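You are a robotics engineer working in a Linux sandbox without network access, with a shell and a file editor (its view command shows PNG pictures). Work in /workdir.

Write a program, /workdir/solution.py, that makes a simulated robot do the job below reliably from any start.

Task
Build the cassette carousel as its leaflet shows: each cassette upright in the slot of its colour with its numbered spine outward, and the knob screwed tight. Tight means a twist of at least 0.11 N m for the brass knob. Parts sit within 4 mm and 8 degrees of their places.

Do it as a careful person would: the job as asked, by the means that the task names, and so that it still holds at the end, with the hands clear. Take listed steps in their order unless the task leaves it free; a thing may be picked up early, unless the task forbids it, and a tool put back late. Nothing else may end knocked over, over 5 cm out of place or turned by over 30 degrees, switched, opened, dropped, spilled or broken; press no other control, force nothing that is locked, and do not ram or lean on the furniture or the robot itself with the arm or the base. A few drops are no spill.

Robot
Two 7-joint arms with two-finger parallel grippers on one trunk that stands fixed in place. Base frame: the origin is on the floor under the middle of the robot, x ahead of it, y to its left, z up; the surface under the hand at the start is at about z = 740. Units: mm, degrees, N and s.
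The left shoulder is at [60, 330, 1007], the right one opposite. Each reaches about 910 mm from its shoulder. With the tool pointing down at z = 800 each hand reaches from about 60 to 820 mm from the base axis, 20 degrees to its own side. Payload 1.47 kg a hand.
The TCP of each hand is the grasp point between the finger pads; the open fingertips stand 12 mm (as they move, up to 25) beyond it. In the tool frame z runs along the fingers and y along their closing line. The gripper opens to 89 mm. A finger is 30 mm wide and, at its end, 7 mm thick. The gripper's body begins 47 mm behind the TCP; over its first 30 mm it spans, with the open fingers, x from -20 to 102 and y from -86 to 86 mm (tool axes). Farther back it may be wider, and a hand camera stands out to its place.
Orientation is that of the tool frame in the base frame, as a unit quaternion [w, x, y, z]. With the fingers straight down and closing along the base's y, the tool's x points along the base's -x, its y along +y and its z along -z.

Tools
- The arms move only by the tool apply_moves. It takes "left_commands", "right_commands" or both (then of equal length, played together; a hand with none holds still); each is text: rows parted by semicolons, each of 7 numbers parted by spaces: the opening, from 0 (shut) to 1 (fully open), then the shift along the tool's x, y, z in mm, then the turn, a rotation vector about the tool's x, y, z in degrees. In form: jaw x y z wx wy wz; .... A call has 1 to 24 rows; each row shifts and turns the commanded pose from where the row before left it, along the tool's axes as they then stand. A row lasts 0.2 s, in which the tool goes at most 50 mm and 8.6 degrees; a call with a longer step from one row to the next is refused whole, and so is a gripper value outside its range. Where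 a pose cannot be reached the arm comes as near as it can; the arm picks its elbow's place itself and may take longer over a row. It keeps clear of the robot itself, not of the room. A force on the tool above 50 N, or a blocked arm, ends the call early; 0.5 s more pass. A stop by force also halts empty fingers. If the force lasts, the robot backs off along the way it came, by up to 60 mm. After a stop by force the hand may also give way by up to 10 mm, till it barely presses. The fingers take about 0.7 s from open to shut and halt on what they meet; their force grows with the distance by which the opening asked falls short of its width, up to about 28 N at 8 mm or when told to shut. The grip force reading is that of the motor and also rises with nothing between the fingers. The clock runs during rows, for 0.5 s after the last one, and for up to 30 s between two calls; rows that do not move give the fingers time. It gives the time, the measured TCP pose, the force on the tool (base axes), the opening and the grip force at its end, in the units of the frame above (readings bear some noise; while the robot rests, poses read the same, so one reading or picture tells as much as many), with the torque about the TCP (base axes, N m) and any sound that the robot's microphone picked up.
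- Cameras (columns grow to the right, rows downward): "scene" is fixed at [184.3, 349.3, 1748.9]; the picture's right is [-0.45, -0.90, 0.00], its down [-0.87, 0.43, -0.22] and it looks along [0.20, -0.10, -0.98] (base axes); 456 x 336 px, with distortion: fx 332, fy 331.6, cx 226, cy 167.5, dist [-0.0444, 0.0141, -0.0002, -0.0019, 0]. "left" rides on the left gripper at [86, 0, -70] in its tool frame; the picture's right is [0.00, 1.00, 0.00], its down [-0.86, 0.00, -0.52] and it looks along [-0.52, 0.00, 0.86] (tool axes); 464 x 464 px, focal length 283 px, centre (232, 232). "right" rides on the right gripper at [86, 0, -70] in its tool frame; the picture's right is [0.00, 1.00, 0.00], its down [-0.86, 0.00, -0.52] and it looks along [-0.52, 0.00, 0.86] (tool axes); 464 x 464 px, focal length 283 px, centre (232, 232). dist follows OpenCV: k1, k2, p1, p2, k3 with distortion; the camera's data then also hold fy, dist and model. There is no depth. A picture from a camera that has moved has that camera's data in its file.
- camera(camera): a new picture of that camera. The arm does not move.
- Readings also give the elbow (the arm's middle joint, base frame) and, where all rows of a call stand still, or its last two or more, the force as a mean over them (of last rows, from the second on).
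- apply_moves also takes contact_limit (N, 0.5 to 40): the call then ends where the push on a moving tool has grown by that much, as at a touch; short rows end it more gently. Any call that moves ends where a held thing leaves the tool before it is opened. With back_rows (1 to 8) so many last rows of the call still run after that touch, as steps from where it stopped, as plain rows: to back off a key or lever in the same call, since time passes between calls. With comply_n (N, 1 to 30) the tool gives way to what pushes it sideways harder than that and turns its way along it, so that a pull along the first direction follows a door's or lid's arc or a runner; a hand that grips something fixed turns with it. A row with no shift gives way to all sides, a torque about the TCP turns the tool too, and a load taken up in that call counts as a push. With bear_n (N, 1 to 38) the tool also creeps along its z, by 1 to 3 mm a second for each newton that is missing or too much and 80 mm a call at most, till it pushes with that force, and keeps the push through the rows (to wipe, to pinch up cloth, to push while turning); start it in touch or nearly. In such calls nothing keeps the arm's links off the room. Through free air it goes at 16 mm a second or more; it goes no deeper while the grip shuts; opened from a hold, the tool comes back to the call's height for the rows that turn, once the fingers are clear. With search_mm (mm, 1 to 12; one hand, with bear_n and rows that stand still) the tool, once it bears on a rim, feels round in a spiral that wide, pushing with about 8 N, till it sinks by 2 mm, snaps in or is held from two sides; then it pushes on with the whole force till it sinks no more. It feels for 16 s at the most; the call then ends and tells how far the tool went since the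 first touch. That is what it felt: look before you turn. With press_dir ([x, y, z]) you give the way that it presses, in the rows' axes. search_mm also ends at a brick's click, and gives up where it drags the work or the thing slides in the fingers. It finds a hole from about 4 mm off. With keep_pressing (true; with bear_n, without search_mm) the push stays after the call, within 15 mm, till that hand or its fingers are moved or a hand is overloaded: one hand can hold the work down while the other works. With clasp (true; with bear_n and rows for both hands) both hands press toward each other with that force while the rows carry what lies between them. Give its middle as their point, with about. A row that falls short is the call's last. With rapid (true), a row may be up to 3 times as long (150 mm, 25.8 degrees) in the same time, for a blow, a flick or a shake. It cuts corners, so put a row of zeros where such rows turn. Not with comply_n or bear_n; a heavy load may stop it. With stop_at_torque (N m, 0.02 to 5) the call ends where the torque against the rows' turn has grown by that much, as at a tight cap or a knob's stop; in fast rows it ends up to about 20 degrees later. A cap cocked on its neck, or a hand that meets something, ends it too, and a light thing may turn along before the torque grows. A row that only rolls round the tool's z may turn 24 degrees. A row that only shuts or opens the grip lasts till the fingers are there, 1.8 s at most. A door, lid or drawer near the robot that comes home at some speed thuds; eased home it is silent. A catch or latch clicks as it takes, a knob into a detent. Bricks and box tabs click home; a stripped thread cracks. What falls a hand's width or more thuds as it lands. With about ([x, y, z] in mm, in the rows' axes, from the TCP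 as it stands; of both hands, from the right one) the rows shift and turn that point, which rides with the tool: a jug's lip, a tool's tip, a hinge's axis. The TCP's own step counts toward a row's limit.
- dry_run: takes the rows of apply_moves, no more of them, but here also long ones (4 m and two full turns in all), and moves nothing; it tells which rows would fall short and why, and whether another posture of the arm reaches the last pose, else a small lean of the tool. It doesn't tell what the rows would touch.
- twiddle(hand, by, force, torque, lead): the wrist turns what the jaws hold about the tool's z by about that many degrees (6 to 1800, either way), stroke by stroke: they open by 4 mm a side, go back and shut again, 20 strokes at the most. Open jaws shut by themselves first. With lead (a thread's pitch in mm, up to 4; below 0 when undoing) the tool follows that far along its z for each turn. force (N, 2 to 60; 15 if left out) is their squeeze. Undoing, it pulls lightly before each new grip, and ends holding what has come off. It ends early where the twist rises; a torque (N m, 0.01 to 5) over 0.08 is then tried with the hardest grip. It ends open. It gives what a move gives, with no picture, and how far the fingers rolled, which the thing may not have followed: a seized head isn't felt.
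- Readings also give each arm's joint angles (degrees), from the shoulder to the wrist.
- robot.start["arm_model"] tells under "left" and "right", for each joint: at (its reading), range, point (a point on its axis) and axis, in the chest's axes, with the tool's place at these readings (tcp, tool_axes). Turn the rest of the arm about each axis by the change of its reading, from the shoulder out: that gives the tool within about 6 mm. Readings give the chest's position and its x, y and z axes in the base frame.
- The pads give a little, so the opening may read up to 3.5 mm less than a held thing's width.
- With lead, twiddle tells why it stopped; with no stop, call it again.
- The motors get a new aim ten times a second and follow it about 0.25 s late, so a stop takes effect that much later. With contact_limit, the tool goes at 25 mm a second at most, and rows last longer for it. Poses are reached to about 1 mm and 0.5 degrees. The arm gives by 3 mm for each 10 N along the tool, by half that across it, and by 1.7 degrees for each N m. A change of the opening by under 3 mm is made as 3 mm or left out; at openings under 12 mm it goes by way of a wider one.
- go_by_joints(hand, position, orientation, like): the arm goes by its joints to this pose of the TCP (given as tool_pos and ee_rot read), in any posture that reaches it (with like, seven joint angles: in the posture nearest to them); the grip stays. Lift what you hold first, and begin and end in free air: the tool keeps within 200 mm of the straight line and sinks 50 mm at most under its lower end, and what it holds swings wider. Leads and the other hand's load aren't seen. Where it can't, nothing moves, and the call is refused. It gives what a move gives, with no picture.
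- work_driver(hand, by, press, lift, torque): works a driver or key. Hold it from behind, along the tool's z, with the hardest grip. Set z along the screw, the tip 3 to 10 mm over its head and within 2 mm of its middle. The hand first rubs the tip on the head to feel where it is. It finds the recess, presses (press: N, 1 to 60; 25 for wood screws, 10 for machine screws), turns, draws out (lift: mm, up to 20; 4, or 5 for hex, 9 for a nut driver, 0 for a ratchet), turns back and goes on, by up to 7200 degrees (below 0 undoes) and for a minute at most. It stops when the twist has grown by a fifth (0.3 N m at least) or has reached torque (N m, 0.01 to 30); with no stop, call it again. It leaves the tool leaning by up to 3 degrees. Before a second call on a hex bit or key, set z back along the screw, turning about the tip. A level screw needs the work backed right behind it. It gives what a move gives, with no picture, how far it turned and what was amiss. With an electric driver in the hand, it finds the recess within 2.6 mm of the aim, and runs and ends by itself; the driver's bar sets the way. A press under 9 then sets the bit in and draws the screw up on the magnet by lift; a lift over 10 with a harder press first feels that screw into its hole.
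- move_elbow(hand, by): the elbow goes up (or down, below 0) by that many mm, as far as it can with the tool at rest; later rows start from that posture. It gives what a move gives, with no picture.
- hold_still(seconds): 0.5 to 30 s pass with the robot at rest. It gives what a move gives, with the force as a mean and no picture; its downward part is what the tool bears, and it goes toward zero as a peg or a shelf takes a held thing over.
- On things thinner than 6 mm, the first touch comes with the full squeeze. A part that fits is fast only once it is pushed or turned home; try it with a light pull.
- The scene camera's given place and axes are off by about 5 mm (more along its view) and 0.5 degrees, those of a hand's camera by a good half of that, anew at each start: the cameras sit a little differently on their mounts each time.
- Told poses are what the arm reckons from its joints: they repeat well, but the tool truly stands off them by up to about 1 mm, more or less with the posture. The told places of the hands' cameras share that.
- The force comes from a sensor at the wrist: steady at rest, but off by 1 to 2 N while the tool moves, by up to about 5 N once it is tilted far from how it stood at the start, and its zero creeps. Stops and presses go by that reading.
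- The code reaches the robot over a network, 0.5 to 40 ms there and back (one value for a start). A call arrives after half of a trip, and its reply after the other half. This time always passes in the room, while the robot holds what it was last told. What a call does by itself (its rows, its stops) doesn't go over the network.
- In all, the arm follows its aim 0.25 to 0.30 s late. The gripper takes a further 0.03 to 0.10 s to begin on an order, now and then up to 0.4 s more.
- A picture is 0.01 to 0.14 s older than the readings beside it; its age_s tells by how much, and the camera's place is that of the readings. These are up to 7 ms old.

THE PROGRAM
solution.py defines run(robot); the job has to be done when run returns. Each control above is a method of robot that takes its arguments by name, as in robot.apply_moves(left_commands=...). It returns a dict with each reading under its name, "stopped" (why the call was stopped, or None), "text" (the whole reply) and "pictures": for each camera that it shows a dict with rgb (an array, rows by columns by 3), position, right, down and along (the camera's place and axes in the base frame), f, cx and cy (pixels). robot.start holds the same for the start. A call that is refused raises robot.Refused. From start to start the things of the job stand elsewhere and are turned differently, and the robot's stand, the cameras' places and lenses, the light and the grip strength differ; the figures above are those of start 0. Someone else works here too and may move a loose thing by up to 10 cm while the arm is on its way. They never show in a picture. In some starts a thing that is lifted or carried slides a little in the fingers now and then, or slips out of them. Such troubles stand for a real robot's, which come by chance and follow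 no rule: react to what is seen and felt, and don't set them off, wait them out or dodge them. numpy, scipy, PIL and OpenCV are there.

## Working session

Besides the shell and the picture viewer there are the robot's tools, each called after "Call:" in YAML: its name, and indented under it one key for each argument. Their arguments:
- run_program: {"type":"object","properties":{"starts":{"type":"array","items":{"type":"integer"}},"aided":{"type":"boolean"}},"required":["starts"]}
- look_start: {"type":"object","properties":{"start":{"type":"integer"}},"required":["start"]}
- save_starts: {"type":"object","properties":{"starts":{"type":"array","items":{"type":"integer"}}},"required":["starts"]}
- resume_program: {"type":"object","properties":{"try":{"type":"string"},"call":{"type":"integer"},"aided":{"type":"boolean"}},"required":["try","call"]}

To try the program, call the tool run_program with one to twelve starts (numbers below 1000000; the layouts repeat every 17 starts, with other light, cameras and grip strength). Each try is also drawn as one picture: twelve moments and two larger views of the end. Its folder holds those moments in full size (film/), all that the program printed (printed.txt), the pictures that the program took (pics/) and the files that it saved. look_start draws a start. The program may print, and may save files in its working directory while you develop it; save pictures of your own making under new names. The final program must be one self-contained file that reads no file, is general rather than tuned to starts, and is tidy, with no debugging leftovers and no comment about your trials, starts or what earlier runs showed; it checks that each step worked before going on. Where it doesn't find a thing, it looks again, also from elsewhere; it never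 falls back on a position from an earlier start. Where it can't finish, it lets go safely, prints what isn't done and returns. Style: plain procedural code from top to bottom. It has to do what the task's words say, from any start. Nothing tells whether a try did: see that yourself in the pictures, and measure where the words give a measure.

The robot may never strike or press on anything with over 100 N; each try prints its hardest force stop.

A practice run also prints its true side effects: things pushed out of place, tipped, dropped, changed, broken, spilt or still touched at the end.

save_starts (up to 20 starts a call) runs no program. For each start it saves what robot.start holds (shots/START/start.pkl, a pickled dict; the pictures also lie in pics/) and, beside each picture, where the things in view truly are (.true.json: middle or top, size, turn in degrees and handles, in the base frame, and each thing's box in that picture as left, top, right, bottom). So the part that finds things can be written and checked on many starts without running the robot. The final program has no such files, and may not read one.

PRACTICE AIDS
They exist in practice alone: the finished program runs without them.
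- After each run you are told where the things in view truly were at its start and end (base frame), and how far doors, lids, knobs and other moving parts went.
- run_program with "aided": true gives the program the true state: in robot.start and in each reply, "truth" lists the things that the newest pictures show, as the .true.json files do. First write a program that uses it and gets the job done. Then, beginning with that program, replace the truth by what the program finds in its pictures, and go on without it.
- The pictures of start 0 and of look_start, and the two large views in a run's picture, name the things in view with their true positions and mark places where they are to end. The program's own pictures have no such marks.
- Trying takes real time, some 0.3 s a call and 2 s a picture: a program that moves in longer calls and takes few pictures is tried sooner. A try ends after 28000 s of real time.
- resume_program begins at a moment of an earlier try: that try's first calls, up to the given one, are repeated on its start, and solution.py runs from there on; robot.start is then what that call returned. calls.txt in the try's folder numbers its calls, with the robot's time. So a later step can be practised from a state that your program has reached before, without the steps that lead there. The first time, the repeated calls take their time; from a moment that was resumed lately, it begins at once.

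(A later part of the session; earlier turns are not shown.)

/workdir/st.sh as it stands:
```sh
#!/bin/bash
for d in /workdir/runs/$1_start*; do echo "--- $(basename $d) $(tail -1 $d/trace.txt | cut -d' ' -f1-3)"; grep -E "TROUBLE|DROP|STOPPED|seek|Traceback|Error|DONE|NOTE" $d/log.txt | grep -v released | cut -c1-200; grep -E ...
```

```bash
cd /workdir && ./st.sh 038 2>&1 | cut -c1-150
```

```text
--- 038_start0 1119 1698.3 1769
DROP green from [505.2 273.8 959.9] foot [453.8 192.7]
DROP orange from [397.2 150.6 956.7] foot [453.4 192.6]
DROP pink from [505.5 496.  798.4] foot [453.5 192.3]
TROUBLE the hand met something on its way
DROP blue from [500.5 397.  862.4] foot [453.6 192.4]
DONE []
  relocate blue 0.53 [501.7 404.2 745.3] 179.3 moved [-0.38 -2.47]
--- 038_start11 1128 1684.9 1845
DROP green from [654.6 181.1 956.9] foot [709.3 219.5]
DROP yellow from [701.  361.3 903. ] foot [710.6 219.4]
DROP orange from [667.  271.6 907. ] foot [710.  218.8]
    NOTE by rows [  5.4  14.8   0.4 109.2 -54.6  10.8  14.5] [  3.9   8.6   6.3 123.4 -95.  -22.   74.5]
DROP purple from [594.8 446.6 793.1] foot [709.7 219. ]
DONE []
  grip green 0.22 0.85 [ -1.7  -0.2 -10.1] 0.46
  grip yellow 0.83 1.65 [-5.5  0.   0.2] 3.7
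  grip purple 0.41 1.14 [-0.5  0.1 -6.7] 0.08
  grip teal 0.63 1.23 [-0.15  0.18 -2.31] 0.58
--- 038_start16 1739 2657.9 2581
DROP green from [598.1 395.7 924.6] foot [649.2 118.7]
TROUBLE the green left the fingers
DROP red from [704.2 352.  862. ] foot [649.6 118. ]
TROUBLE the red left the fingers
DROP blue from [699.5 303.  887.6] foot [649.2 117.7]
TROUBLE the blue left the fingers
DROP teal from [644.9 228.7 966.5] foot [649.2 117.8]
    NOTE by rows [-21.5 -11.1   5.6 167.4 -69.1 -26.4  36.3] [  9.9 -19.1  20.4 155.4 -78.5  31.2 -62.1]
TROUBLE the teal left the fingers
TROUBLE the knob left the fingers
DONE []
  grip platter 0.14 0.85 [  0.4   0.  -12.1] 0.61
  grip green 0.85 1.31 [ 0.6 -0.  -7.4] 89.5
  grip green 0.82 1.21 [ 7.8  0.1 -0.4] 4.9
  grip green 0.21 1.11 [-0.6 -0.1 -5.2] 0.13
  grip yellow 0.24 1.24 [-0.2 -0.1 -4.5] 0.34
  grip purple 0.18 0.93 [ 0.4 -0.  -5.1] 0.21
  grip blue 1.23 1.62 [0.5 0.  4.5] 108.4
  grip knob 0.83 1.17 [-0.4 -0.1 -3.4] 90.3
  grip knob 0.78 1.03 [ 0.8 -0.1 -3.2] 11.7
--- 038_start2 1319 2051.5 1984
DROP yellow from [704.8 256.3 805.8] foot [586.2 103.1]
DROP orange from [592.4 302.6 823. ] foot [586.4 103. ]
TROUBLE the orange can't be found
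NOTE skip orange the orange can't be found [594.7 303.2 877.4] 2.5
TROUBLE the orange can't be found
DROP red from [704.  349.5 846.6] foot [585.3 102.2]
TROUBLE the red left the fingers
    NOTE by rows [ 71.2  28.4 -14.8  89.4  57.7  17.7  -7.4] [ 91.4  18.9 -27.7 112.   76.5 -17.1 -55.3]
DROP blue from [701.7 299.8 935.9] foot [584.8 102.8]
DONE []
  grip red 0.45 1.23 [ 0.6  0.2 -6.5] 0.2
  grip knob 0.4 0.4 [0. 0. 0.] 0.21
--- 038_start6 1141 1745.2 1878
DROP orange from [647.2 241.8 956.6] foot [702.4 215.4]
TROUBLE the orange can't be found
NOTE skip orange the orange can't be found [ 644.7  242.1 1011.1] 2.66
TROUBLE the orange can't be found
DROP pink from [678.5 272.8 956.5] foot [702.2 215.3]
DROP blue from [715.6 280.7 915.9] foot [701.5 215.2]
DROP teal from [604.  354.5 811.1] foot [702.1 215.1]
DONE []
  relocate foot 0.63 [701.9 215.1 740. ] 3.3 moved [ 0.2  -0.55]
--- 038_start9 1333 2054.9 2144
DROP red from [651.4 345.9 921.3] foot [646.2  74.6]
DROP pink from [660.3 133.2 907.3] foot [645.9  74.5]
DROP blue from [634.9 131.9 956.9] foot [645.6  74.3]
DROP teal from [553.5 268.3 933.5] foot [645.5  74.3]
DONE []
  grip red 0.88 1.22 [-11.1   0.    3.7] 12.2
  grip blue 0.52 0.52 [0. 0. 0.] 0.06
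```

```bash
cd /workdir && for r in 038_start16 038_start2; do grep -vE "    sink|    skin|  stock |  vote|  spine" runs/$r/log.txt | grep -B7 -A3 "left the fingers" | grep -v "^foot\|^==" | cut -c1-170; done; grep -vE "    sink|    skin|  stock |  vote|  spine" runs/038_start0/log.txt | grep -B10 -A3 "met something" | cut -c1-170
```

```text
    then green -22.5 [ 617.2 -100.   769.     0.     0.    -0. ] 69 lean 0 tilt 90. tried 1
  regrasp green -80.6 [535.4 428.9 772.2  37.5  50.    1.9] 69 lean -90 tilt 51.5 tried 1
  travel [590.9 437.6 920.4 130.   20.    0.1] to [534.1 430.6 838.   37.5  50.    1.9] up 920.4 via 2 cost 35.4 least 35.1
  pic 50 call 471
  relocate green 1.39 [534.4 427.4 752.2] -52.5 moved [-0.46 -0.23]
  picked green [535.  428.6 772.2  37.5  50.    1.9] gap 68.8
    ! apply_moves call 477  the held thing left the tool; the commanded  [ 0.5  0.5 -1.8]
TROUBLE the green left the fingers
  travel [ 535.4  428.9 1017.    37.8   49.8    1.8] to [ 449.6  148.4 1080.   -25.     0.     0. ] up 1017. via 0 cost 0. least 65.4
  pic 51 call 484 green [576.0, 462.0, 751.0] y-90.0 t91 z[740.0, 762.0]
  pic 52 call 487 green [576.0, 462.0, 751.0] y-90.0 t91 z[740.0, 762.0]
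--
  regrasp red 2.09 [ 569.9 -106.9  764.1  200.1  -10.    -0.7] 69 lean 0 tilt 80.5 tried 1
  travel [598.4 -47.  910.3  80.   -0.    0.4] to [ 569.6 -106.1  834.   200.1  -10.    -0.7] up 914. via 0 cost 4. least 39.9
  pic 101 call 856
  relocate red 1.33 [642.1 -80.5 749.2] -70.1 moved [0.42 0.3 ]
  picked red [ 570.2 -106.4  764.1  199.9  -10.    -0.7] gap 69.1
  travel [ 570.5 -106.1  809.2  200.1  -10.    -0.7] to [462.2 186.5 892.   60.   80.5   0. ] up 989.2 via 0 cost 9. least 42.1
    ! apply_moves call 863  the held thing left the tool; the commanded  [ 0.8 -0.1  0.3]
TROUBLE the red left the fingers
  travel [ 570.1 -107.2 1018.3  199.9   -9.8   -0.8] to [ 449.6  148.4 1080.   -25.     0.     0. ] up 1018.3 via 0 cost 0. least 116.3
  pic 102 call 870 red [595.0, -92.0, 748.0] y-167.0 t90 z[740.0, 757.0]
  pic 103 call 873 red [595.0, -92.0, 748.0] y-167.0 t90 z[740.0, 757.0]
--
    then blue -57.8 [ 565.6 -106.9  771.7  220.   -20.     0. ] 69 lean 0 tilt 70. tried 1
  regrasp blue -41.7 [673.4 307.1 780.1  -3.6 -10.    0.6] 69 lean 90 tilt -10.2 tried 1
  travel [581.  365.  949.4 119.9   0.3  -0. ] to [673.5 307.8 851.4  -3.6 -10.    0.6] up 949.4 via 0 cost 2. least 36.
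  pic 141 call 1129
  relocate blue 1.42 [698.9 305.4 766.7] -93.6 moved [-0.32  0.15]
  picked blue [673.1 307.2 780.1  -3.6 -10.    0.6] gap 69.1
    ! apply_moves call 1135  the held thing left the tool; the commanded  [ 0.6 -0.1  0.6]
TROUBLE the blue left the fingers
  travel [ 672.2  308.  1020.1   -3.2  -10.     0.6] to [ 449.6  148.4 1080.   -25.     0.     0. ] up 1020.1 via 0 cost 0. least 100.3
  pic 142 call 1142 blue [641.0, 304.0, 766.0] y151.0 t90 z[758.0, 775.0]
  pic 143 call 1145 blue [641.0, 304.0, 766.0] y151.0 t90 z[758.0, 775.0]
--
  travel [433.8 302.4 914.2 109.8  -0.1  -0.5] to [430.7 265.3 834.  -22.4  40.    0.2] up 914.2 via 0 cost 1. least 46.
  pic 178 call 1368
  relocate teal 1.52 [524.1 226.7 748.7] 67.6 moved [-0.46  0.54]
  picked teal [430.1 265.5 767.2 -22.4  40.    0.2] gap 68.8
  travel [429.5 266.  812.8 -22.6  39.9   0.1] to [451.8 193.4 917.3 200.  -50.5  -0. ] up 872.8 via 0 cost 3.2 least 19.8
    NOTE by rows [-21.5 -11.1   5.6 167.4 -69.1 -26.4  36.3] [  9.9 -19.1  20.4 155.4 -78.5  31.2 -62.1]
    ! apply_moves call 1377  the held thing left the tool; the commanded  [ 1.3  0.7 -0.9]
TROUBLE the teal left the fingers
  travel [ 449.9  199.7 1016.5  204.9  -47.5   -6. ] to [ 449.6  148.4 1080.   -25.     0.     0. ] up 1016.5 via 0 cost 0. least 70.2
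  pic 179 call 1384 teal [498.0, 124.0, 774.0] y26.0 t90 z[740.0, 809.0]
  pic 180 call 1387 teal [498.0, 124.0, 774.0] y26.0 t90 z[740.0, 809.0]
--
  travel [647.8 119.  953.4  60.   -0.2   0. ] to [487.  300.1 845.2  50.    0.    0. ] up 965.2 via 0 cost 6. least 25.6
  pic 204 call 1558
  relocate knob 0.97 [487.3 299.9 740. ] 0.38 moved [ 0.38 -0.23]
  picked knob [487.3 299.9 775.1  50.    0.    0. ] gap 31.7
  travel [487.4 299.6 787.   50.1   0.2  -0.2] to [649.5 118.4 979.4 130.    0.3   0. ] up 927. via 0 cost 7.2 least 20.3
    ! apply_moves call 1565  the held thing left the tool; the commanded  [ 1.2 -0.4  0.7]
TROUBLE the knob left the fingers
  travel [ 486.7  299.7 1018.6   50.1    0.3   -0. ] to [ 449.6  148.4 1080.   -25.     0.     0. ] up 1018.6 via 0 cost 0. least 68.6
  pic 205 call 1571 knob [454.0, 341.0, 755.0] y153.0 t180 z[740.0, 771.0]
  pic 206 call 1574 knob [454.0, 341.0, 755.0] y153.0 t180 z[740.0, 771.0]
  examined red 0.98 [ 490.1 -201.   747.8] lean 90.2 x [-0.64  0.76 -0.02]
  regrasp red 5.8 [ 511.7 -182.4  765.6   40.1  -10.     1.1] 69 lean 0 tilt 80.2 tried 1
  travel [ 508.1 -151.2  908.8   69.8   -0.2    0. ] to [ 510.9 -181.4  833.2   40.1  -10.     1.1] up 908.8 via 0 cost 0.83 least 43.2
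  pic 104 call 720
  relocate red 1.35 [ 448.4 -236.5  748. ] 130.3 moved [-0.11 -0.42]
  picked red [ 511.4 -182.6  765.6   40.3  -10.     1.1] gap 69.2
    ! apply_moves call 726  the held thing left the tool; the commanded  [-1.1 -0.3  0.3]
TROUBLE the red left the fingers
  travel [ 511.6 -182.3  982.8   40.1  -10.2    1.1] to [ 449.4  148.3 1080.   -25.     0.     0. ] up 982.8 via 0 cost 0. least 94.6
  pic 105 call 734 red [492.0, -200.0, 748.0] y46.0 t90 z[740.0, 757.0]
  pic 106 call 737 red [492.0, -200.0, 748.0] y46.0 t90 z[740.0, 757.0]
  grip purple 0.82 0.82 [0. 0. 0.] 0.28
  aim purple [-0.58 -0.88] (0, 0)
    ! apply_moves call 740  the force on the tool changed by as much as  [ 0.2  0.9 -0.4]
== blue 1027.5
foot [453.5 192.6 740. ] spare 37.5 reach 416.6
  regrasp blue 32. [502.4 393.7 824.8   0.2 -10.   -9.3] 16.6 lean 0 tilt -10.5 tried 1
  travel [465.1 256.5 930.1 260.1   0.2   0.1] to [502.4 376.  933.2   0.2 -10.   -9.3] up 930.1 via 0 cost 0.15 least 20.5
  pic 96 call 746
  relocate blue 0.53 [501.7 404.2 745.3] 179.3 moved [-0.38 -2.47]
    ! apply_moves call 749  the force on the tool changed by as much as  [-0.3  0.   0.1]
TROUBLE the hand met something on its way
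  travel [ 501.2  382.6 1016.3   -0.7  -10.    -9.4] to [ 449.8  148.2 1080.   -25.     0.     0. ] up 1016.3 via 0 cost 0. least 112.6
  pic 97 call 755
  pic 98 call 758
```

```bash
cd /workdir && for d in runs/03[0-8]_start*; do echo -n "$(basename $d):$(grep -cE '^  picked.* gap 6[89]' $d/log.txt)/$(grep -c '^  picked' $d/log.txt)/slides $(grep -E '^  grip' $d/log.txt | awk '$4>1.25*$3+0.05' | wc -l)/out $(grep -c 'left the fingers' $d/log.txt)  "; done; echo; sed -n '/^47[3-7] /p;/^86[0-3] /p;/^113[2-5] /p' runs/038_start16/trace.txt | cut -c1-110; sed -n '/^72[3-6] /p' runs/038_start2/trace.txt | cut -c1-110; head -c 900 runs/038_start2/texts.txt
```

```text
030_start1:2/18/slides 1/out 1  030_start10:0/14/slides 1/out 0  030_start12:0/16/slides 3/out 1  030_start13:0/14/slides 5/out 0  030_start14:0/13/slides 0/out 0  030_start2:0/14/slides 2/out 0  030_start4:0/16/slides 4/out 1  030_start5:0/14/slides 5/out 0  031_start19:6/27/slides 1/out 0  031_start20:3/18/slides 0/out 0  031_start21:0/18/slides 0/out 0  031_start23:1/9/slides 1/out 2  031_start25:2/12/slides 0/out 1  031_start26:2/18/slides 1/out 0  032_start19:0/0/slides 0/out 0  033_start19:0/0/slides 0/out 0  034_start25:0/0/slides 0/out 0  035_start19:0/1/slides 0/out 0  036_start22:0/12/slides 1/out 0  036_start27:0/12/slides 2/out 2  036_start28:0/13/slides 0/out 0  036_start29:0/4/slides 0/out 0  036_start30:0/4/slides 0/out 0  036_start31:0/11/slides 0/out 0  037_start14:0/10/slides 1/out 0  037_start27:0/16/slides 2/out 0  037_start3:0/13/slides 0/out 0  037_start30:0/3/slides 0/out 0  037_start31:0/11/slides 0/out 0  037_start7:0/13/slides 0/out 2  038_start0:4/22/slides 0/out 0  038_start11:4/22/slides 4/out 0  038_start16:11/34/slides 9/out 5  038_start2:6/23/slides 1/out 1  038_start6:2/19/slides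 0/out 0  038_start9:4/24/slides 1/out 0  
473 725.4 709 apply_moves [534.7 429.8 798.1] [ 0.5  0.8 -1.7] gap 83.8 J [ -10.3   13.1    3.2  140.5 -130.4 
474 726.7 709 apply_moves [534.  428.6 778.2] [ 0.7  0.8 -1.7] gap 83.8 J [ -10.3   16.5    3.9  140.  -132.9 
475 728.1 710 apply_moves [535.2 429.2 772.6] [ 0.3  0.7 -1.6] gap 83.8 J [ -10.4   17.7    4.   139.5 -133.5 
476 729.8 712 apply_moves [535.3 428.6 773.5] [-1.8 -0.4  0.8] gap 68.8 J [ -10.4   17.5    4.   139.4 -133.1 
477 731.6 713 apply_moves [535.3 429.5 797.4] [ 0.5  0.5 -1.8] gap 19.8 J [ -10.5   13.3    3.4  140.3 -129.6 
860 1269.7 1210 apply_moves [ 569.9 -106.5  764.4] [ 0.9  0.2 -0.1] gap 83.8 J [  42.3   49.8    0.7   78.9  -
861 1271.2 1211 apply_moves [ 569.9 -106.5  764.1] [ 0.8 -0.2  0.2] gap 69.1 J [  42.3   49.8    0.7   78.9  -
862 1274.2 1214 apply_moves [ 570.5 -106.1  809.2] [ 1.1  0.1 -1. ] gap 69.1 J [  41.8   45.7    1.6   78.4  -
863 1276.6 1217 apply_moves [ 570.1 -106.8  968.7] [ 0.8 -0.1  0.3] gap 0.0 J [  41.    38.2    3.8   64.5  -1
1132 1636.3 1541 apply_moves [673.1 307.6 785.4] [ 0.8 -0.3  0.7] gap 83.5 J [ 3.2 48.  -1.7 75.1  1.7 67.  -2
1133 1637.5 1541 apply_moves [672.8 308.  780. ] [ 0.8 -0.2  1. ] gap 83.5 J [ 3.2 48.4 -1.7 75.3  1.7 66.4 -2
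1134 1639.0 1542 apply_moves [672.8 308.  780. ] [ 0.9 -0.2  0.9] gap 69.1 J [ 3.2 48.4 -1.8 75.4  1.8 66.4 -2
1135 1641.0 1544 apply_moves [672.3 308.  809.9] [ 0.6 -0.1  0.6] gap 31.7 J [ 3.2 45.8 -1.8 74.8  1.7 69.5 -2
723 1048.2 986 apply_moves [ 510.9 -182.4  771.6] [-1.2 -0.3  0.3] gap 84.0 J [45.3 55.7  0.7 66.  11.1 58.3 7
724 1049.6 987 apply_moves [ 512.2 -182.5  765.5] [-0.7 -0.5  0.2] gap 84.0 J [45.1 56.8  0.8 64.9 11.3 58.7 7
725 1051.2 988 apply_moves [ 512.1 -182.9  765.8] [-1.1 -0.7  0.3] gap 69.2 J [45.1 56.9  0.8 64.7 11.3 58.8 7
726 1053.5 990 apply_moves [ 511.2 -182.7  802.1] [-1.1 -0.3  0.3] gap 28.0 J [45.1 53.5  0.7 64.7 11.  62.  8
time: 125.1
left_tool_pos: [586.7, 102.5, 886.3]
left_ee_rot: [-0.001, 0.767, 0.642, 0.001]
left_wrist_force: [-0.4, -0.3, 0.6]
left_torque: [0.06, -0.04, -0.01]
left_finger_gap: 22.7
left_grasp_force: 0.1
left_joint angles: [23.9, 24.2, -0.6, 98.5, 0.2, 57.4, 103.2]
left_elbow: [214.1, 262.1, 1253.0]
right_tool_pos: [280.0, -539.5, 1100.2]
right_ee_rot: [-0.001, 0.674, 0.738, 0.001]
right_wrist_force: [0.1, 0.1, -0.1]
right_torque: [-0.01, 0.01, 0.01]
right_finger_gap: 88.8
right_grasp_force: 0.1
right_joint angles: [1.1, -40.4, -29.0, 124.3, -18.2, 92.3, -117.7]
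right_elbow: [-93.9, -358.0, 1259.9]
left joints allow a turn about the tool's z of: [310.0, -80.0]
chest position: [-0.2, 0.0, 1007.0]
chest axes: [[1.0, 0.0, 0.0], [0.0, 1.0, 0.0], [0.0, 0.0, 1.0]]
stopped in row 2 (left hand): the held thing left the tool; the commanded pose is now the measured one

time: 1053.5
left_tool_po
```

```bash
cd /workdir && ls && cat final.py && python3 final.py && wc solution.py
```

```text
__pycache__
ba.py
base.py
col.pkl
crop.py
dims.pkl
ds.py
e1.py
e10.py
e11.py
e12.py
e13.py
e14.py
e15.py
e2.py
e3.py
e4.py
e5.py
e6.py
e7.py
e8.py
e9.py
ed.py
final.py
fit.py
fit2.py
lay.pkl
lay.py
lens.pkl
lg.sh
lostcas.pkl
lostround.pkl
m0.txt
m1.py
m2.py
m22.txt
m3.py
m4.py
m5.py
m6.py
mk.sh
mk1
mkres.py
mock.py
mont.py
o29.txt
ov1.py
ov2.py
pics
pr.sh
r1.py
r2.py
r3.py
runs
s7.pkl
shots
sift.py
solution.py
src
src_v1
src_v2
src_v3
src_v3b
src_v4
src_v5
st.sh
start0
states.pkl
strips.pkl
t1.py
t10.py
t11.py
t12.py
t13.py
t14.py
t15.py
t16.py
t17.py
t18.py
t19.py
t2.py
t20.py
t21.py
t22.py
t23.py
t24.py
t25.py
t25b.py
t26.py
t27.py
t28.py
t29.py
t3.py
t30.py
t31.py
t32.py
t33.py
t34.py
t4.py
t5.py
t6.py
t7.py
t8.py
t9.py
t_ik.py
v
x1.py
x2.py
x3.py
import glob, re, ast, py_compile
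text = "".join(open(f).read() for f in sorted(glob.glob('/workdir/src/[a-z]_*.py')))
lines = [l for l in text.splitlines() if not re.match(r'\s*(log|trace|keep)\(.*\)\s*$', l)]
text = "\n".join(lines).rstrip() + "\n"
text = re.sub(r'\n+(# -{20,})', r'\n\n\n\1', text)
text = re.sub(r'\n{4,}', '\n\n\n', text)
open('/workdir/solution.py', 'w').write(text)
py_compile.compile('/workdir/solution.py', doraise=True)
tree = ast.parse(text)
top = {}
for n in tree.body:
    if isinstance(n, (ast.FunctionDef, ast.ClassDef)): top[n.name] = n
    elif isinstance(n, ast.Assign):
        for t in ast.walk(n):
            if isinstance(t, ast.Name) and isinstance(t.ctx, ast.Store) and t.id.isupper(): top[t.id] = n
    elif isinstance(n, (ast.Import, ast.ImportFrom)):
        for a in n.names: top[a.asname or a.name] = n
loads = {t.id for t in ast.walk(tree) if isinstance(t, ast.Name) and isinstance(t.ctx, ast.Load)}
print('unused top', [k for k in top if k not in loads])
import builtins
for f in tree.body:
    if isinstance(f, ast.FunctionDef):
        st = {t.id for t in ast.walk(f) if isinstance(t, ast.Name) and isinstance(t.ctx, ast.Store)} | {a.arg for a in ast.walk(f) if isinstance(a, ast.arg)} | {g.name for g in ast.walk(f) if isinstance(g, (ast.FunctionDef, ast.ExceptHandler)) and g is not f and g.name}
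        ld = {t.id for t in ast.walk(f) if isinstance(t, ast.Name) and isinstance(t.ctx, ast.Load)}
        if st - ld - {'_'}: print(f.name, 'unused', st - ld - {'_'})
        if st & set(top): print(f.name, 'shadows', st & set(top))
        und = ld - st - set(top) - set(dir(builtins))
        if und: print(f.name, 'UNDEFINED', und)
print(len(lines), 'lines; longest', max(map(len, lines)))
unused top ['run']
likely_spots unused {'fit'}
2107 lines; longest 140
  2113  13526 104786 solution.py
```

```bash
cd /workdir && grep -n "def likely_spots" -A32 src/e_find.py; grep -n "log(\|trace(\|keep(" solution.py
```

```text
719:        light = np.log(colours_at(view, strip).max(-1) + 6).reshape(-1, 5).mean(1)
```

```bash
cd /workdir && wc src/*.py && cat src/i_job.py
```

```text
   136    555   4199 src/a_head.py
   172    909   7752 src/b_arm.py
   132   1016   7138 src/c_shapes.py
   213   1421  11504 src/d_vision.py
    55    286   2381 src/dev_drop.py
    39    269   2359 src/dev_log.py
    17     77   5827 src/dev_res.py
    24    137   1091 src/dev_stats.py
    32    361   2656 src/dev_survey.py
    15     66   1093 src/dev_x.py
   218   1717  12847 src/e_find.py
   191   1301   9618 src/f_room.py
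   339   2227  17276 src/g_watch.py
   445   3020  23572 src/h_hands.py
   299   1648  13565 src/i_job.py
  2327  15010 122878 total

# ---------------------------------------------------------------- the leaflet's steps

KNOB_TWIST = 0.2               # N m; well over the 0.11 that counts as tight
SMALL_PARTS = ("bearing", "column", "crown", "knob")


def place_for_foot(job):
    """Where the foot should be carried to be within easy reach with room for the platter; None if it can stay."""
    here = job.poses["foot"][:3, 3]
    spots = np.vstack([here, grid(here[:2] - 160, here[:2] + 160, 5)])
    reach = np.linalg.norm((spots - job.arm.shoulder)[:, :2], axis=1)
    fixed = obstacles(job, ["foot", *job.built, *SMALL_PARTS])
    tall = obstacles(job, ["foot", "platter", *job.built, *SMALL_PARTS])
    tall = tall[tall[:, 6] > TABLE + 30]
    spare = np.min([plan_distance(spots, tall).min(1) - 120, 668 - reach, reach - 330], axis=0)
    log("foot", here, "spare", spare[0], "reach", reach[0])
    if spare[0] > 0 or "platter" in job.built and 320 < reach[0] < 680:
        return None
    ways = here + (spots - here) * np.linspace(0.25, 1, 4)[:, None, None]
    small = np.vstack([fixed, *[prisms_of(SHAPES[name], job.poses[name]) for name in SMALL_PARTS if name not in job.built]])
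    worth = np.minimum(spare, 8) - 0.1 * np.linalg.norm(spots - here, axis=1) - 100 * (spots[:, 0] < job.table_edge + 70)
    worth += 3 * np.minimum(plan_distance(ways, fixed).min((0, 2)) - 72, 0) - 4 * (plan_distance(ways, small).min((0, 2)) < 74)
    return spots[np.argmax(worth)] if np.argmax(worth) else None


def put_foot_down(job):
    lower(job, 20)
    let_go(job)
    job.poses["foot"] = pose_at([*job.poses["foot"][:2, 3], TABLE], azimuth(job.poses["foot"][:3, 0]))


def carry_foot(job, spot):
    """Lift the foot a little by its spindle and stand it on this spot, first clearing small parts out of its way."""
    here = job.poses["foot"][:3, 3]
    way = [*(here + spot)[:2] / 2, azimuth(spot - here), np.linalg.norm(spot - here) / 2, 0, shape_of(job, "foot").radius, TABLE]
    for name in SMALL_PARTS:
        if name not in job.built and plan_distance(placed(job.poses[name], SHAPES[name].corners), np.array([way])).min() < 6:
            return restand(job, name, [way, [*spot[:2], 0, 0, 0, 108, TABLE]])
    stance = plan_grasp(job, "foot", job.poses["foot"], TILTS["foot"])
    if stance is None:
        raise Trouble("the hand can't get at the foot")
    if pick(job, "foot", stance, GRIPS["foot"][0]):
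        go(job, holding_at(job, pose_at(spot + 12 * UP), [stance[3]])[0], 5, contact_limit=15)
        put_foot_down(job)
        relocate(job, "foot")


def make_room(job):
    """See that the foot stands well, and that the platter won't come to hide a small part."""
    for _ in range(6):
        spot = place_for_foot(job)
        if spot is None:
            break
        carry_foot(job, spot)
    for name in () if "platter" in job.built else SMALL_PARTS[1:]:
        near = apart(job.poses[name], job.poses["foot"]) < 180
        if near and plan_grasp(job, name, job.poses[name], [0], [finished_bulk(job)]) is None:
            restand(job, name)


def press_down(job, point, bottom):
    """Push down till a point of the tool is at this height or the push grows too hard; gives the height.

    Under load the arm strays outward, so each step also leans against that.
    """
    rest, start = reading(job, "wrist_force"), placed(measured_pose(job), point)
    outward, leaned = level(bearing_from(job.arm, start)), np.zeros(3)
    for _ in range(70):
        here, force = placed(measured_pose(job), point), reading(job, "wrist_force") - rest
        log("    press", here - start * [1, 1, 0], force)
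        if here[2] < bottom or force[2] > (34 if here[2] < bottom + 5 else 43):
            break
        way = 4 if here[2] < TABLE + SEATS["platter"][2, 3] + 6 or force[2] > 34 else 8
        strayed = here - start - np.clip(here - start, -1, 1)
        lean = (0.12 * force - 0.5 * strayed - 0.15 * way * outward * (1 < force[2] < 20)) * [1, 1, 0]
        leaned = np.zeros(3) if shift(job, lean - way * UP, 4) else leaned + lean
    shift(job, (0.55 * force[2] + 3) * UP - leaned, 8)
    return here[2]


def seat_bearing(job):
    """The bearing is a tight fit: the fingertips press it down, astride the spindle."""
    set_gap(job, 23)
    seated = TABLE + SEATS["platter"][2, 3]
    for tilts, point, top, bottom in (([0], [0, 0, 25.3], STUD_TOP + 6, STUD_TOP - 55),
                                      ([-42, -46], [14, 0, 24.5], STUD_TOP - 45, seated - 3)):
        for _ in range(4):
            axis = job.poses["foot"][:3, 3] * [1, 1, 0]
            options = stances_with(point, axis + max(bottom, seated) * UP, ALL_ROUND, tilts)
            way = choose(job, with_lift(options, STUD_TOP + 25 - bottom), 23, obstacles(job, ["bearing"]))
            if way is None:
                raise Trouble("the hand can't get at the bearing to press it")
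            travel(job, way[1])
            if relocate(job, "foot")[0]:
                break
        axis = job.poses["foot"][:3, 3] * [1, 1, 0]
        for height in (STUD_TOP + 12, top):
            go(job, stances_with(point, axis + height * UP, way[0, 3:4], way[0, 4:5])[0], 5, contact_limit=5)
        height = press_down(job, point, bottom)
        go(job, stances_with(point, axis + (STUD_TOP + 25) * UP, way[0, 3:4], way[0, 4:5])[0], 20)
    if abs(height - seated) > 3:
        raise Trouble("the bearing doesn't go all the way down")
    job.pressed = True


def turn_platter(job, angle):
    """Turn the platter by a slot or a cassette that the open fingers take between them."""
    for _ in range(4):
        foot, ways, gaps = job.poses["foot"], [], []
        for colour in SLOTS:
            width, radius, low = (16.6, 72, 127) if colour in job.built else (23.6, 80, 43)
            outward = azimuth((foot @ SEATS[colour])[:3, 0])
            place = foot[:3, 3] + radius * level(outward) + (low + 4) * UP
            starts = stances_with([0, 0, fingertip(width)], place, [outward, outward + 180], [0, 12, -12])
            ends = swung(starts, foot[:3, 3], angle)
            ways.append(np.stack([starts, raised(starts, 60), swung(starts, foot[:3, 3], angle / 2), ends, raised(ends, 60)], 1))
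            gaps.append(width + 5)
        on_carousel = obstacles(job, [name for name in job.poses if name not in job.built])[len(job.fixtures):]
        found = [(way, gap) for gap in sorted(set(gaps)) for way in [choose(
            job, np.vstack([w for w, g in zip(ways, gaps) if g == gap]), gap, obstacles(job, job.built), beside=on_carousel)]
            if way is not None]
        if not found:
            raise Trouble("the hand can't get at the platter to turn it")
        way, gap = found[0]
        set_gap(job, gap)
        travel(job, way[1])
        if relocate(job, "foot")[0]:
            break
    axis = job.poses["foot"][:3, 3]
    start = swung(way[0], foot[:3, 3], azimuth(job.poses["foot"][:3, 0]) - azimuth(foot[:3, 0]))
    start[:3] += axis - foot[:3, 3]
    go(job, raised(start, 28))
    go(job, start, 4, contact_limit=4)
    follow(job, [swung(start, axis, part) for part in np.linspace(0, angle, int(abs(angle) / 3) + 2)[1:]], contact_limit=10)
    job.poses["foot"] = spun(job.poses["foot"], stance_now(job)[3] - start[3])
    go(job, raised(stance_now(job), 60), 15)
    relocate(job, "foot")


def take(job, name):
    """Take a part so that it can be put in, first turning the platter or standing the part elsewhere if need be."""
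    for _ in range(10):
        stance = plan_grasp(job, name, job.poses[name], tilts_for(job, name))
        slot = azimuth((job.poses["foot"] @ SEATS[name])[:3, 0])
        turn = wrap(bearing_from(job.arm, job.poses["foot"][:3, 3]) + 205 - slot)
        if stance is not None:
            if pick(job, name, stance, GRIPS[name][0]):
                return
        elif name in SLOTS and abs(turn) > 15 and plan_grasp(job, name, job.poses[name], TILTS[name]) is not None:
            turn_platter(job, np.clip(turn, -60, 60))
        else:
            restand(job, name)
    raise Trouble(f"the {name} can't be brought to its place")


def inspect(job):
    """Look at the carousel from above; a part that isn't in its place counts as lost."""
    set_gap(job, FULL_GAP)
    views = look_at(job, job.poses["foot"][:3, 3] + 130 * UP, 290, (-110, 0, 110), tilt=10)
    fit, pose = best_guess(job, "foot", views, 130)
    log("  inspect foot", fit, apart(pose, job.poses["foot"]))
    if fit < 0.4:
        raise Trouble("the carousel isn't where it was")
    job.poses["foot"] = pose
    for name in [name for name in job.built if name in (*SLOTS, "crown", "knob")]:
        seat = pose_of(job, name)
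        fit, pose = refine(SHAPES[name], seat, views, [1.5, 1.5, 2, 0, 0, 2 * (name in SLOTS)], blockers=blockers_for(job, name))
        log("  inspect", name, fit, (pose - seat)[:3, 3])
        if fit < LIKELY or apart(pose, seat) > 4:
            job.built.remove(name)
            job.lost.add(name)
            job.poses[name] = seat
    if job.lost:
        raise Trouble(f"not in its place: {', '.join(job.lost)}")


def screw_down(job):
    """Turn the knob between the fingers till the twist rises, and leave it. Gives how far it turned, or None if it never held."""
    job.held, rolled = None, 0
    for _ in range(5):
        stopped = call(job, "twiddle", hand=job.arm.hand, by=720, force=15, torque=KNOB_TWIST, lead=PITCH)
        rolled += abs(job.reply["fingers rolled"])
        log("  twiddle", (measured_pose(job) @ job.grip)[2, 3], stopped, rolled, reading(job, "torque"))
        if stopped:
            break
    job.arm.gap = None
    set_gap(job, open_gap(GRIPS["knob"][0]))
    go(job, raised(stance_now(job), 40), 15)
    return rolled if stopped and "rose to the torque" in stopped else None


def try_knob(job):
    """See that everything is in place, and that the knob holds against a fresh grip."""
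    inspect(job)
    gap = open_gap(GRIPS["knob"][0])
    set_gap(job, gap)
    way = choose(job, with_lift(grasps("knob", pose_of(job, "knob"), ALL_ROUND, [0]), 50), gap, obstacles(job), spare=-4)
    if way is None:
        raise Trouble("the hand can't get at the knob")
    travel(job, way[1])
    if relocate(job, "foot")[0]:
        go(job, grasps("knob", pose_of(job, "knob"), way[0, 3:4], [0])[0], 5, contact_limit=5)
        rolled = screw_down(job)
        if rolled is None:
            raise Trouble("the knob turns without growing tight")
        job.tight = rolled < 180


def fit_part(job, name):
    make_room(job)
    if name == "crown":
        inspect(job)
    if name != "foot":
        take(job, name)
        put_in(job)
    if name == "knob":
        screw_down(job)
    elif name != "foot":
        let_go(job)
    if name == "platter":
        job.poses["foot"] = pose_at(job.poses["foot"][:3, 3], azimuth(job.poses["platter"][:3, 0]))
    job.built.append(name)


def not_done(job):
    steps = [name for name in ORDER if name not in job.built]
    if not job.pressed:
        steps.insert(len({"foot", "bearing"} - set(job.built)), "pressing the bearing")
    return steps + ["tightening the knob"] * (not job.tight)


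def empty_hand(job):
    if job.held == "foot":
        put_foot_down(job)
    elif job.held:
        set_down(job)
    withdraw(job)


def build(job):
    """Take the steps in their order. After any trouble, empty the hand, see how things lie and try the step again."""
    troubles, upset = {}, False
    while not_done(job) and max(troubles.values(), default=0) < 6:
        step = not_done(job)[0]
        try:
            if upset:
                empty_hand(job)
                take_stock(job, troubles.get(step, 1) - 1)
                step, upset = not_done(job)[0], False
            log("==", step, job.reply["time"])
            if step in ORDER:
                fit_part(job, step)
            elif job.pressed:
                try_knob(job)
            else:
                seat_bearing(job)
        except Trouble as trouble:
            print(f"At {step}: {trouble}.")
            log("TROUBLE", trouble)
            troubles[step], upset = troubles.get(step, 0) + 1, True


def finish(job):
    """Leave the hand empty and clear of everything. A part that can't be set on a free spot is lowered where it is."""
    for _ in range(3):
        try:
            return empty_hand(job)
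        except Trouble as trouble:
            print(f"While clearing away: {trouble}.")
        with suppress(Trouble):
            if job.held:
                lower(job, stance_now(job)[2] - TABLE)
                let_go(job)


def park(job):
    """Raise the arm and take it to its own side."""
    now = stance_now(job)
    goal = np.array([280, 540 * job.arm.outboard, TABLE + 360, now[3], 0, 0])
    goal[3] += wrap(bearing_from(job.arm, goal) - bearing_from(job.arm, now))
    follow(job, [raised(now, goal[2] - now[2]), goal], 40)


def run(robot):
    job = SimpleNamespace(robot=robot, reply=robot.start, arm=arm_of(robot.start, "right"), lens=np.zeros(6),
                          poses={}, built=[], lost=set(), fixtures=[], table_edge=0.0, table_tint=0j,
                          held=None, width=0.0, grip=None, pressed=False, tight=False)
    try:
        park(job)
        job.arm = arm_of(robot.start, "left")
        survey(job)
        build(job)
        finish(job)
    except Trouble as trouble:
        print(f"Stopped: {trouble}.")
        log("STOPPED", trouble)
    print(f"Not done: {', '.join(not_done(job))}." if not_done(job) else "The carousel is built and its knob is tight.")
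    log("DONE", not_done(job))
```

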